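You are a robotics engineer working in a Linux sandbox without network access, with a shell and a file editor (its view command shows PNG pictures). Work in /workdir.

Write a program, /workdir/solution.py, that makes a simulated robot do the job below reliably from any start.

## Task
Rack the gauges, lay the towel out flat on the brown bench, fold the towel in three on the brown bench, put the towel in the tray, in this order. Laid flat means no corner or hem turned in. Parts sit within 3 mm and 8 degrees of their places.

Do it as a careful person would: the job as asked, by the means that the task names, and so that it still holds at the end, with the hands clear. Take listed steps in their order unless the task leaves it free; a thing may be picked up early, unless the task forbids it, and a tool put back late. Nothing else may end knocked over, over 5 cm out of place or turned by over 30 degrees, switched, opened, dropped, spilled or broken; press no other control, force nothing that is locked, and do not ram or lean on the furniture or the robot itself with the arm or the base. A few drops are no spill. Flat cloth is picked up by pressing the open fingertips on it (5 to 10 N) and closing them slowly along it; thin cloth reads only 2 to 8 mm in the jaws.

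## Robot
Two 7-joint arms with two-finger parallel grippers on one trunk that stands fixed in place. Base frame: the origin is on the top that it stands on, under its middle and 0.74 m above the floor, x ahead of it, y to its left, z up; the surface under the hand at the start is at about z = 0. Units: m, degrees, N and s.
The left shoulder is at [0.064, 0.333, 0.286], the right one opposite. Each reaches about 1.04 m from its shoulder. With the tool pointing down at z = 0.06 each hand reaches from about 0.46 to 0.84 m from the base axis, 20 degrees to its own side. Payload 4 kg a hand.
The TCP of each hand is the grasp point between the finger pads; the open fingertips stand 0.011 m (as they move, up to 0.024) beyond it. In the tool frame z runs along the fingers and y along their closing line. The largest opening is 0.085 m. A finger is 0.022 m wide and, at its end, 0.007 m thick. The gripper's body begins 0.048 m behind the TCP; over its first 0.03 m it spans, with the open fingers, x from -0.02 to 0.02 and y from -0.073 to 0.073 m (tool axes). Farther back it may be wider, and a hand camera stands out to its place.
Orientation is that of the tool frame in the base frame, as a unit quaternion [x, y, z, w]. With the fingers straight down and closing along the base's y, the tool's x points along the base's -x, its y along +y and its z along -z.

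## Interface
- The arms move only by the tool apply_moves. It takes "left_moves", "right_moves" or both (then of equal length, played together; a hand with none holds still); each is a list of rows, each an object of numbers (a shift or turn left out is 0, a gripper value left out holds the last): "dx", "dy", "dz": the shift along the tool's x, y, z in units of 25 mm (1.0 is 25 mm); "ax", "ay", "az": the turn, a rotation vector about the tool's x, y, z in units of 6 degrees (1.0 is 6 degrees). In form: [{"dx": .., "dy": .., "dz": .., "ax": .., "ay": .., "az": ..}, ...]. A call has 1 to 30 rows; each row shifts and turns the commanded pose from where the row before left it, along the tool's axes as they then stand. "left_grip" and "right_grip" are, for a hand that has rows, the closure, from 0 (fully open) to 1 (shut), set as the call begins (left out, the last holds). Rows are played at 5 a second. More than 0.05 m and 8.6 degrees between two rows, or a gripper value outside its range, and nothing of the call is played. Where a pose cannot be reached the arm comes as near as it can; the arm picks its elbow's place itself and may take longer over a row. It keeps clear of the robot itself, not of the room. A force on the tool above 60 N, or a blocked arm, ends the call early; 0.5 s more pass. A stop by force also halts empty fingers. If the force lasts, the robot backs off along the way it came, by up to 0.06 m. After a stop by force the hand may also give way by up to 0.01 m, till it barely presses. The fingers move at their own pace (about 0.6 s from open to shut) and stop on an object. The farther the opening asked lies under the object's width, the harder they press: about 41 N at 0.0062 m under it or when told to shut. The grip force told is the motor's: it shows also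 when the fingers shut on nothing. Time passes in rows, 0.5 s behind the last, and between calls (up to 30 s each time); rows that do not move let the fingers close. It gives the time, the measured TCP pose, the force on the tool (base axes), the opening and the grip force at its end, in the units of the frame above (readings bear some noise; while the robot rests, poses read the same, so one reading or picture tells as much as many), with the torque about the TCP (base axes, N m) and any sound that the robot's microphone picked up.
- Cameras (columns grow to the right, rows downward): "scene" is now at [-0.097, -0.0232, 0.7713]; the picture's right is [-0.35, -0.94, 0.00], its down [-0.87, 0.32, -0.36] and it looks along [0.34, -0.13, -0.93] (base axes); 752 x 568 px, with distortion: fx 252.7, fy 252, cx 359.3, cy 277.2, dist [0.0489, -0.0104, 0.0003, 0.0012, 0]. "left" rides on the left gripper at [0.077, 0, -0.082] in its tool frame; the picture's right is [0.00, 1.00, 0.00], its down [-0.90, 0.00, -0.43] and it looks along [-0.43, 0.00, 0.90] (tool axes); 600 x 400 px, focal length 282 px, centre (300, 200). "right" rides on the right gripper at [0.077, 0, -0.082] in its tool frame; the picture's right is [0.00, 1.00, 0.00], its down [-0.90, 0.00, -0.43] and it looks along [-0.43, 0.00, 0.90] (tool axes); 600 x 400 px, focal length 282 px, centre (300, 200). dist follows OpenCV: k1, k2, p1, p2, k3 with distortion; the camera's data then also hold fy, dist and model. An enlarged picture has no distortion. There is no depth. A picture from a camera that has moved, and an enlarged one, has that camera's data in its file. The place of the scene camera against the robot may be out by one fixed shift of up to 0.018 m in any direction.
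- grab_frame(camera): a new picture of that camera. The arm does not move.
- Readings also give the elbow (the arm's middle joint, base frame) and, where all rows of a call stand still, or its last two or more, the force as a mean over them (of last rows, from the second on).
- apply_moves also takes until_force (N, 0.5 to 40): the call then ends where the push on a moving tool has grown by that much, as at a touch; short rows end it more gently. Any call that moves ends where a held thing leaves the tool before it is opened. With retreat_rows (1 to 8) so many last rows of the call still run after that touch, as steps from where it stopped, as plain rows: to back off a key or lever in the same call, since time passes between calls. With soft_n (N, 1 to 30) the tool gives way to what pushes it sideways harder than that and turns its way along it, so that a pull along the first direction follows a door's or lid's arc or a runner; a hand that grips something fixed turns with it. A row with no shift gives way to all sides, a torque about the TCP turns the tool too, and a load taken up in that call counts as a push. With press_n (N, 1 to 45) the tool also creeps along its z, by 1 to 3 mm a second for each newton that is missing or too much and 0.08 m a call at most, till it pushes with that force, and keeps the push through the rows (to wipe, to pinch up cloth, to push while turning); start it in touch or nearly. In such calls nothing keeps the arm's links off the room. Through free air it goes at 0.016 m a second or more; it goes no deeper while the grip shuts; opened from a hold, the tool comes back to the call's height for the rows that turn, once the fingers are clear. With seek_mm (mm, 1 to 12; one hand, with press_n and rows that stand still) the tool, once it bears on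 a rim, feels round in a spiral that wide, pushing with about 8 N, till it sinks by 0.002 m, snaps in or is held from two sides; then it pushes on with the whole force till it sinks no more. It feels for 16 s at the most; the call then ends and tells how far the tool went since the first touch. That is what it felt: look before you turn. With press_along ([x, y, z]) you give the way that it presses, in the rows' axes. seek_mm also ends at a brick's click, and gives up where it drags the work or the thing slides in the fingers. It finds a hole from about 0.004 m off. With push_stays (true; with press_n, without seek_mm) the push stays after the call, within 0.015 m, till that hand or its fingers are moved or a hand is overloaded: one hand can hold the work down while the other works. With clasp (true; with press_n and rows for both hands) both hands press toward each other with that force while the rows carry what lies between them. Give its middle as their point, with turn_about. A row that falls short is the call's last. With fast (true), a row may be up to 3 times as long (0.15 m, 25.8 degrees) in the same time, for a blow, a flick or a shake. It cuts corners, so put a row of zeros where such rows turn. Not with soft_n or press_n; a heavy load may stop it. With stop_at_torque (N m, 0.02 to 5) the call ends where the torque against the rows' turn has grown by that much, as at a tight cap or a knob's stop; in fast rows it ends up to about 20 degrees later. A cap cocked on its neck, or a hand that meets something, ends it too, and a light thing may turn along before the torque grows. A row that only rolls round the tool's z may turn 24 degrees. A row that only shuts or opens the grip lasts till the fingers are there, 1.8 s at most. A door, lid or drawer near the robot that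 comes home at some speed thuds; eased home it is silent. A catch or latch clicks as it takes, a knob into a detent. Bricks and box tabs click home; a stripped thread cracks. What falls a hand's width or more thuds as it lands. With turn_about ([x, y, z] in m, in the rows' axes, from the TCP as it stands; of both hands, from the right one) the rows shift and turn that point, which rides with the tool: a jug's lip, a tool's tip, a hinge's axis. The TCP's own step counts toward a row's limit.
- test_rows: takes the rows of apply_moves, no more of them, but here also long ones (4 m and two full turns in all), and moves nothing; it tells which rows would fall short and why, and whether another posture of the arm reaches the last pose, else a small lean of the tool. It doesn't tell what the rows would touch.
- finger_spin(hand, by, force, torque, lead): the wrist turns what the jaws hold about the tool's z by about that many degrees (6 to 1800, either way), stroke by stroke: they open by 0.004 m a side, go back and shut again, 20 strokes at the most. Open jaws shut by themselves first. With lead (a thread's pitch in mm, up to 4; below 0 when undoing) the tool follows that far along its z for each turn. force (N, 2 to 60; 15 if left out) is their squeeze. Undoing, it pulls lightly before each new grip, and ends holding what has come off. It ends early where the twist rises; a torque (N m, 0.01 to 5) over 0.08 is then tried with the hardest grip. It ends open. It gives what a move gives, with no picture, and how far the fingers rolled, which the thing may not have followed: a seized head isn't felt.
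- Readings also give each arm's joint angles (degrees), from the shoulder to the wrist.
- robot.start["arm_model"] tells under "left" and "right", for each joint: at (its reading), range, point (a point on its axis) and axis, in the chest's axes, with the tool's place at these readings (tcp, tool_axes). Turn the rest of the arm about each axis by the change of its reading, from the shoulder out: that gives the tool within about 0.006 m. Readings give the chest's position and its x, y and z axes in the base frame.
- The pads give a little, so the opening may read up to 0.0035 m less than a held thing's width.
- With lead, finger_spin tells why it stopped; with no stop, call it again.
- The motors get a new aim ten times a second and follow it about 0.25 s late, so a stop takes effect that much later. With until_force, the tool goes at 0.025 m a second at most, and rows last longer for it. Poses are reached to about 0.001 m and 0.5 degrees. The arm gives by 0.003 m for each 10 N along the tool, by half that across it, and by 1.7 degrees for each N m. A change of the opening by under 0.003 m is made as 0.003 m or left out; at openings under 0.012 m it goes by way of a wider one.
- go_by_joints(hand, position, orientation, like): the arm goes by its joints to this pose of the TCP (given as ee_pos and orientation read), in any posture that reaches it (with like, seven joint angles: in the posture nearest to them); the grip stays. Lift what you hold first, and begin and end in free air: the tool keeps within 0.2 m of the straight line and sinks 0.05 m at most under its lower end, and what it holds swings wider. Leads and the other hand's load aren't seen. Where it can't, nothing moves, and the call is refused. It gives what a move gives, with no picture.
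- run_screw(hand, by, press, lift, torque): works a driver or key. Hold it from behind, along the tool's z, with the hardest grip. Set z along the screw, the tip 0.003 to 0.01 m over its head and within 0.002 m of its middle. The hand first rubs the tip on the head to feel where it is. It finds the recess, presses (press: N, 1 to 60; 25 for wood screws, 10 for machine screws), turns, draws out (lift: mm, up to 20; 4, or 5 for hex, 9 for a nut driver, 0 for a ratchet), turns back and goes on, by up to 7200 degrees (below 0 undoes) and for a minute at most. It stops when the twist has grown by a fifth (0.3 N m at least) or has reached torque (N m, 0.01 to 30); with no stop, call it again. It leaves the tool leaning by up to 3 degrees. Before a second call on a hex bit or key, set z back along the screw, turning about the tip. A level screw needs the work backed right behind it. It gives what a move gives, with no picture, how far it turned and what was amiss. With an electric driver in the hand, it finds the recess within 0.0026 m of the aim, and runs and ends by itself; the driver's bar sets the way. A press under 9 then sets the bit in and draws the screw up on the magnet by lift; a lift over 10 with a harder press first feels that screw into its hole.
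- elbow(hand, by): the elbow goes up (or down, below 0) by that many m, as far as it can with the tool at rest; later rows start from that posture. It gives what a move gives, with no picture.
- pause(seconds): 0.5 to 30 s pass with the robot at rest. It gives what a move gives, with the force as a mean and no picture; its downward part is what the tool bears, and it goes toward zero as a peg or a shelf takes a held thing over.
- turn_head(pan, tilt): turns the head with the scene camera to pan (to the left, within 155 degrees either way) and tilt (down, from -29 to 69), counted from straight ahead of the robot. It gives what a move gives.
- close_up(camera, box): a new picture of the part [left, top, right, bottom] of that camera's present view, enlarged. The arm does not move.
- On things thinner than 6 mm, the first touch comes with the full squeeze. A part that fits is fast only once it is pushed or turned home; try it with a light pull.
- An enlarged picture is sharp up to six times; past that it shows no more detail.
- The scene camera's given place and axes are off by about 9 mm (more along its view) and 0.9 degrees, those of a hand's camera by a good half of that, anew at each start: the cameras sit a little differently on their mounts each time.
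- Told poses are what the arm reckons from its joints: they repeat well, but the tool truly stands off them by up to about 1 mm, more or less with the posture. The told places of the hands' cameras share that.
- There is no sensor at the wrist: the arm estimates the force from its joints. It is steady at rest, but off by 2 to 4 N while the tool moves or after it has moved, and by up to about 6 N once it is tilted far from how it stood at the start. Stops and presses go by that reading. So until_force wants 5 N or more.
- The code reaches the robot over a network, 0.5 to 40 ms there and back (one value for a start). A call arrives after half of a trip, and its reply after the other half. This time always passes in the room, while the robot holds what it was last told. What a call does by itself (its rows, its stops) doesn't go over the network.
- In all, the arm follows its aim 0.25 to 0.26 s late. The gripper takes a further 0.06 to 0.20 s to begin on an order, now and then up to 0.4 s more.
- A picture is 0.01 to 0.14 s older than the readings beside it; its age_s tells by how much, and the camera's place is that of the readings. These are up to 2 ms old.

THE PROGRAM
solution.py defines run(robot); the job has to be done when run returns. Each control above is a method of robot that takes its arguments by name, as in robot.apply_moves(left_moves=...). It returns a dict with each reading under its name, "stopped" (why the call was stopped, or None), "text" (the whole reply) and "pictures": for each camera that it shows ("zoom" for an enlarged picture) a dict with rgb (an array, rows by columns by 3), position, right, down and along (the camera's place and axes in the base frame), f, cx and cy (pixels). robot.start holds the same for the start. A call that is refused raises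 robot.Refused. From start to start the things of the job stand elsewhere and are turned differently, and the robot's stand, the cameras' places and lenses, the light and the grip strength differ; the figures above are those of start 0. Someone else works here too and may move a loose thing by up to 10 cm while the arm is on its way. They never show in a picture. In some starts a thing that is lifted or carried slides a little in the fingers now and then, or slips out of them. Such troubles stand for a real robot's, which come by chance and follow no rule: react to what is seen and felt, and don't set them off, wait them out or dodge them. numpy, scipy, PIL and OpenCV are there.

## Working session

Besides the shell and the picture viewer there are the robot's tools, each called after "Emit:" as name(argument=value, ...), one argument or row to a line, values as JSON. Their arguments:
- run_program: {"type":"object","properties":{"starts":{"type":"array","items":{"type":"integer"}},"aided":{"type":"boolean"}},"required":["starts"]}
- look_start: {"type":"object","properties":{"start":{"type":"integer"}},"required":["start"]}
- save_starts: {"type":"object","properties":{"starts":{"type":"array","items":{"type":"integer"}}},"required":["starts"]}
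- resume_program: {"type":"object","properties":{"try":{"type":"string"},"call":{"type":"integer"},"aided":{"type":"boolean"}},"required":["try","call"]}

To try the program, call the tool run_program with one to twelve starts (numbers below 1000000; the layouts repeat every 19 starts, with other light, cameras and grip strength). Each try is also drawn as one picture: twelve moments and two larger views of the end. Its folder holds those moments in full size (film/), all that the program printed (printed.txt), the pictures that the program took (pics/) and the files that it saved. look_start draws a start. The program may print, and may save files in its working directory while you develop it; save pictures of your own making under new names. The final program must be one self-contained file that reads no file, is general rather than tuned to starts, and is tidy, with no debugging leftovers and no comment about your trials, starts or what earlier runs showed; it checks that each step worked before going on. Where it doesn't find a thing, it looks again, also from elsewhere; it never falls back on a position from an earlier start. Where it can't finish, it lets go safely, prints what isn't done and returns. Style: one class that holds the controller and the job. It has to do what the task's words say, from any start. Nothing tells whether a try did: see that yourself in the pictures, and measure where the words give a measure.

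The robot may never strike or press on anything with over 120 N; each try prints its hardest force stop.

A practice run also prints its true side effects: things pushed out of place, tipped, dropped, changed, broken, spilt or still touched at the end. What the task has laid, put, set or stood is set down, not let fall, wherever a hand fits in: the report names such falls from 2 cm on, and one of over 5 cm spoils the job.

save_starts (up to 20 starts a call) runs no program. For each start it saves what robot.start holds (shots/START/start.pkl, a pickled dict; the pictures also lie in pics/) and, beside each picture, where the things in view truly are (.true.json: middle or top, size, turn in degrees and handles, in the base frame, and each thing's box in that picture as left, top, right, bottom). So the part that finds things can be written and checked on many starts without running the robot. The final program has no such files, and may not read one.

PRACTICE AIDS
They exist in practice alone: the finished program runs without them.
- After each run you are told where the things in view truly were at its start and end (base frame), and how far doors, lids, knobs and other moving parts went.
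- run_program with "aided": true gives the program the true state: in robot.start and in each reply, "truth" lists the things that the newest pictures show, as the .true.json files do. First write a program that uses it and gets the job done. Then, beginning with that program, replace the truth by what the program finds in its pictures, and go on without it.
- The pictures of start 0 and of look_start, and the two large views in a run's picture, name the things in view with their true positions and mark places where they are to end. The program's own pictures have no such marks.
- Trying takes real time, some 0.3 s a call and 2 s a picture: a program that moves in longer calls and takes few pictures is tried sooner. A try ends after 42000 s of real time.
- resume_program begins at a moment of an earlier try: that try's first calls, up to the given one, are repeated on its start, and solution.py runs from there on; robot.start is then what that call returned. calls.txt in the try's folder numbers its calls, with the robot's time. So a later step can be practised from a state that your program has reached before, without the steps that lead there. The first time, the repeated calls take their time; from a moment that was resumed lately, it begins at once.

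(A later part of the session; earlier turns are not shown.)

```bash
cd /workdir && wc -l runs/026_start26[4-7]/calls.txt && cut -c1-170 runs/026_start266/calls.txt | head -170; ls runs/026_start266/pics | head -90
```

```text
  273 runs/026_start264/calls.txt
  271 runs/026_start265/calls.txt
  410 runs/026_start266/calls.txt
  314 runs/026_start267/calls.txt
 1268 total
1 7.9 s go_by_joints
2 8.0 s grab_frame
3 16.1 s go_by_joints
4 16.1 s grab_frame
5 16.6 s grab_frame
6 16.7 s grab_frame
7 22.5 s go_by_joints
8 22.5 s grab_frame
9 28.3 s go_by_joints
10 28.3 s grab_frame
11 34.1 s go_by_joints
12 34.2 s grab_frame
13 40.0 s go_by_joints
14 40.0 s grab_frame
15 41.3 s turn_head
16 41.3 s grab_frame
17 46.8 s go_by_joints
18 51.0 s go_by_joints
19 51.1 s grab_frame
20 54.0 s go_by_joints
21 54.0 s grab_frame
22 55.9 s go_by_joints
23 60.3 s go_by_joints
24 60.3 s grab_frame
25 65.4 s go_by_joints
26 65.5 s grab_frame
27 68.5 s go_by_joints
28 68.5 s grab_frame
29 77.4 s apply_moves
30 79.4 s go_by_joints
31 80.6 s apply_moves
32 80.6 s grab_frame
33 80.8 s close_up
34 81.6 s apply_moves
35 84.1 s apply_moves
36 85.3 s apply_moves
37 87.2 s apply_moves
38 89.3 s go_by_joints
39 89.3 s close_up
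40 90.5 s apply_moves
41 92.7 s apply_moves
42 93.8 s apply_moves
43 95.1 s apply_moves
44 95.1 s close_up
45 97.5 s go_by_joints
46 98.4 s apply_moves
47 98.5 s grab_frame
48 98.6 s close_up
49 99.4 s apply_moves
50 102.0 s apply_moves
51 102.9 s apply_moves
52 104.0 s apply_moves
53 105.0 s apply_moves
54 106.4 s go_by_joints
55 106.5 s grab_frame
56 106.6 s close_up
57 108.4 s go_by_joints
58 108.5 s grab_frame
59 108.6 s close_up
60 109.5 s apply_moves
61 112.0 s apply_moves
62 113.1 s apply_moves
63 115.1 s apply_moves
64 117.6 s go_by_joints
65 117.6 s close_up
66 118.7 s apply_moves
67 120.9 s apply_moves
68 121.8 s apply_moves
69 123.3 s apply_moves
70 123.3 s close_up
71 126.6 s go_by_joints
72 127.5 s apply_moves
73 127.6 s grab_frame
74 127.8 s close_up
75 128.6 s apply_moves
76 131.1 s apply_moves
77 132.2 s apply_moves
78 134.2 s apply_moves
79 137.1 s go_by_joints
80 137.1 s close_up
81 138.2 s apply_moves
82 140.4 s apply_moves
83 141.3 s apply_moves
84 142.7 s apply_moves
85 142.7 s close_up
86 145.1 s go_by_joints
87 146.0 s apply_moves
88 146.1 s grab_frame
89 146.2 s close_up
90 147.1 s apply_moves
91 149.6 s apply_moves
92 150.7 s apply_moves
93 152.7 s apply_moves
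94 155.2 s go_by_joints
95 155.2 s close_up
96 156.3 s apply_moves
97 158.6 s apply_moves
98 159.5 s apply_moves
99 160.8 s apply_moves
100 160.8 s close_up
101 162.9 s go_by_joints
102 163.9 s apply_moves
103 163.9 s grab_frame
104 164.0 s close_up
105 164.9 s apply_moves
106 167.4 s apply_moves
107 168.5 s apply_moves
108 170.5 s apply_moves
109 172.5 s go_by_joints
110 172.5 s close_up
111 173.6 s apply_moves
112 175.8 s apply_moves
113 176.9 s apply_moves
114 178.2 s apply_moves
115 178.3 s close_up
116 180.6 s go_by_joints
117 181.5 s apply_moves
118 181.5 s grab_frame
119 181.7 s close_up
120 182.4 s apply_moves
121 185.0 s apply_moves
122 186.1 s apply_moves
123 188.0 s apply_moves
124 190.0 s go_by_joints
125 190.0 s close_up
126 191.2 s apply_moves
127 193.4 s apply_moves
128 194.3 s apply_moves
129 195.7 s apply_moves
130 195.7 s close_up
131 203.3 s go_by_joints
132 204.6 s apply_moves
133 204.7 s grab_frame
134 211.7 s go_by_joints
135 212.6 s apply_moves
136 217.7 s go_by_joints
137 218.8 s apply_moves
138 218.9 s grab_frame
139 219.9 s apply_moves
140 221.8 s apply_moves
141 223.0 s apply_moves
142 225.8 s apply_moves
143 226.9 s apply_moves
144 228.1 s apply_moves
145 231.1 s go_by_joints
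146 232.4 s apply_moves
147 232.5 s grab_frame
148 261.3 s go_by_joints
149 261.3 s grab_frame
150 276.0 s go_by_joints
151 277.1 s apply_moves
152 281.3 s go_by_joints
153 282.3 s apply_moves
154 282.3 s grab_frame
155 282.5 s grab_frame
156 283.8 s apply_moves
157 286.0 s apply_moves
158 288.0 s apply_moves
159 294.1 s apply_moves
160 295.1 s apply_moves
161 300.1 s apply_moves
162 302.4 s apply_moves
163 304.2 s apply_moves
164 305.7 s apply_moves
165 307.7 s apply_moves
166 312.5 s apply_moves
167 314.8 s apply_moves
168 316.1 s apply_moves
169 317.0 s apply_moves
170 318.5 s go_by_joints
000_left.json
000_left.png
000_right.json
000_right.png
000_scene.json
000_scene.png
003_left.json
003_left.png
006_right.json
006_right.png
007_left.json
007_left.png
008_right.json
008_right.png
011_left.json
011_left.png
014_right.json
014_right.png
017_left.json
017_left.png
020_right.json
020_right.png
022_scene.json
022_scene.png
026_left.json
026_left.png
029_left.json
029_left.png
033_right.json
033_right.png
036_right.json
036_right.png
038_right.json
038_right.png
043_right.json
043_right.png
044_zoom.json
044_zoom.png
052_zoom.json
052_zoom.png
058_zoom.json
058_zoom.png
061_right.json
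061_right.png
062_zoom.json
062_zoom.png
070_right.json
070_right.png
071_zoom.json
071_zoom.png
074_right.json
074_right.png
075_zoom.json
075_zoom.png
082_zoom.json
082_zoom.png
088_zoom.json
088_zoom.png
091_right.json
091_right.png
092_zoom.json
092_zoom.png
100_zoom.json
100_zoom.png
105_zoom.json
105_zoom.png
109_right.json
109_right.png
110_zoom.json
110_zoom.png
117_zoom.json
117_zoom.png
122_zoom.json
122_zoom.png
126_right.json
126_right.png
127_zoom.json
127_zoom.png
133_zoom.json
133_zoom.png
139_zoom.json
139_zoom.png
142_right.json
142_right.png
143_zoom.json
143_zoom.png
150_zoom.json
150_zoom.png
156_zoom.json
156_zoom.png
```

View /workdir/runs/026_start266/film.png

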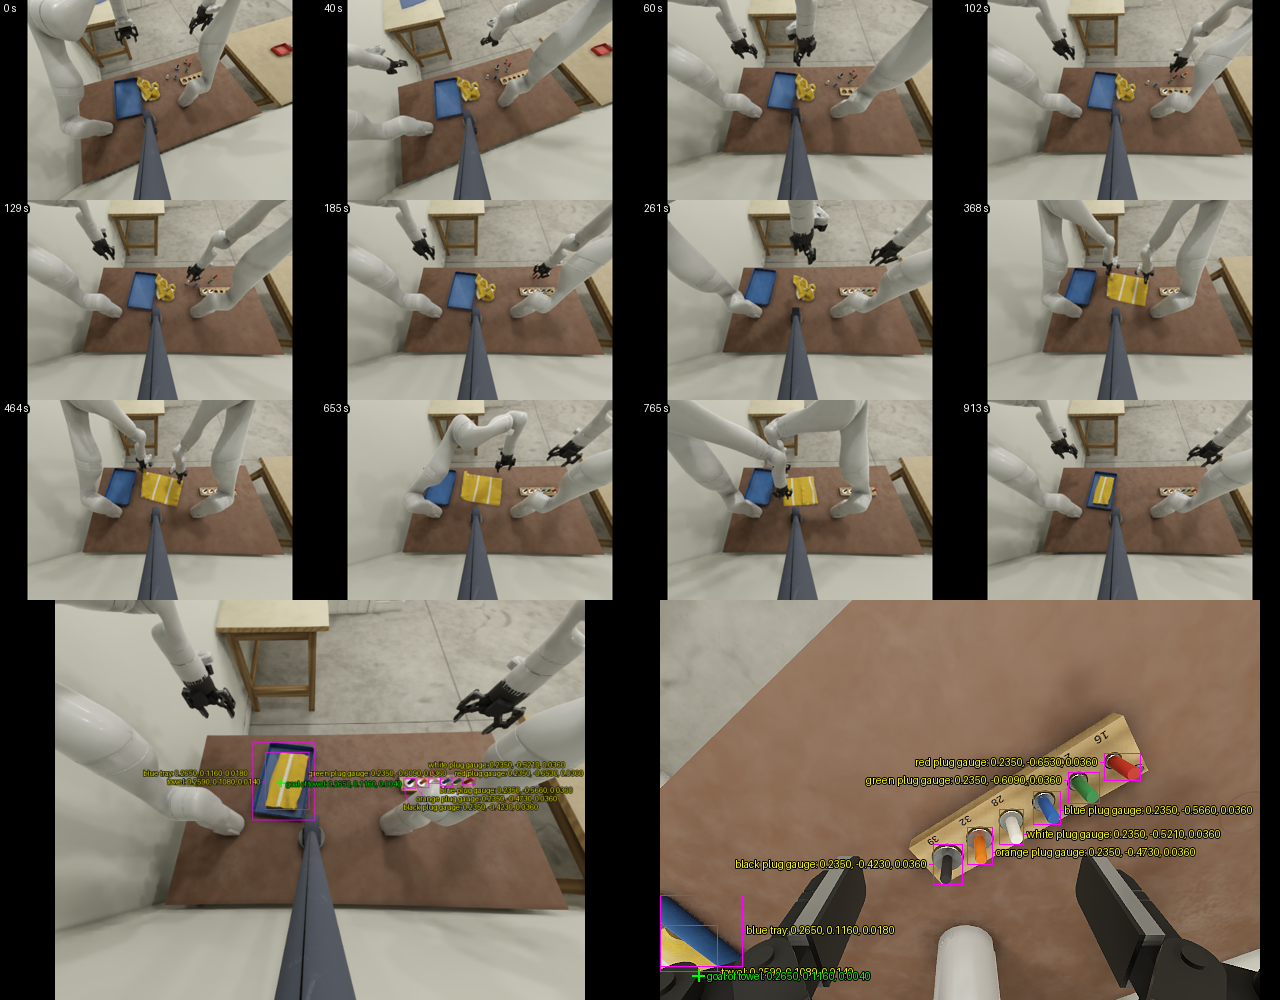

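```bash
cd /workdir && python3 -c "
from PIL import Image, ImageDraw
n=['061_right','062_zoom','070_right','071_zoom','074_right','075_zoom']
S=Image.new('RGB',(1500,760),'black')
for i,k in enumerate(n):
    im=Image.open('runs/026_start266/pics/'+k+'.png').convert('RGB'); im.thumbnail((495,375))
    ImageDraw.Draw(im).text((4,4),k,fill='yellow')
    S.paste(im,((i//2)*500,(i%2)*380))
S.save('/tmp/regrip266.png')"
```

```text
(no output)
```

View /tmp/regrip266.png

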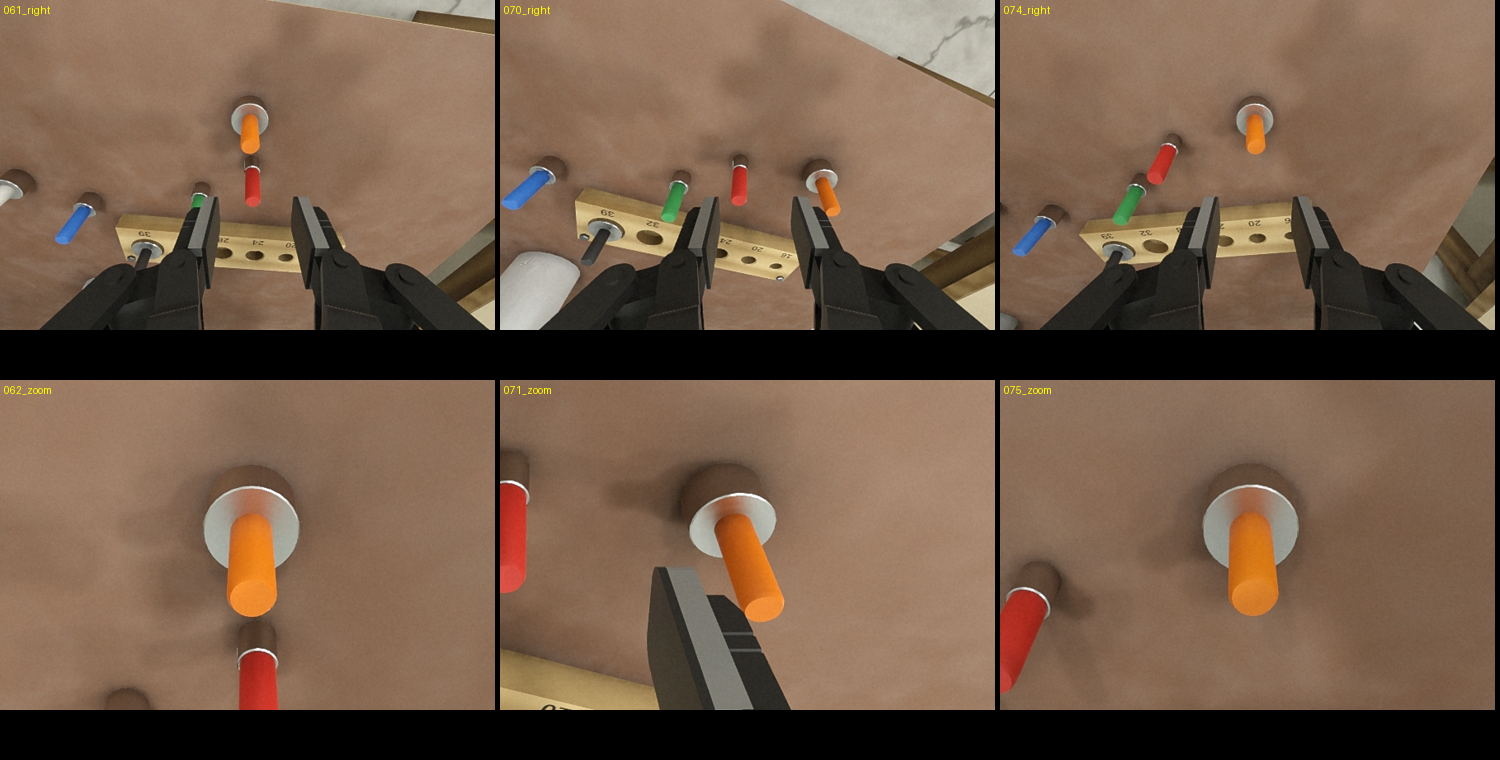

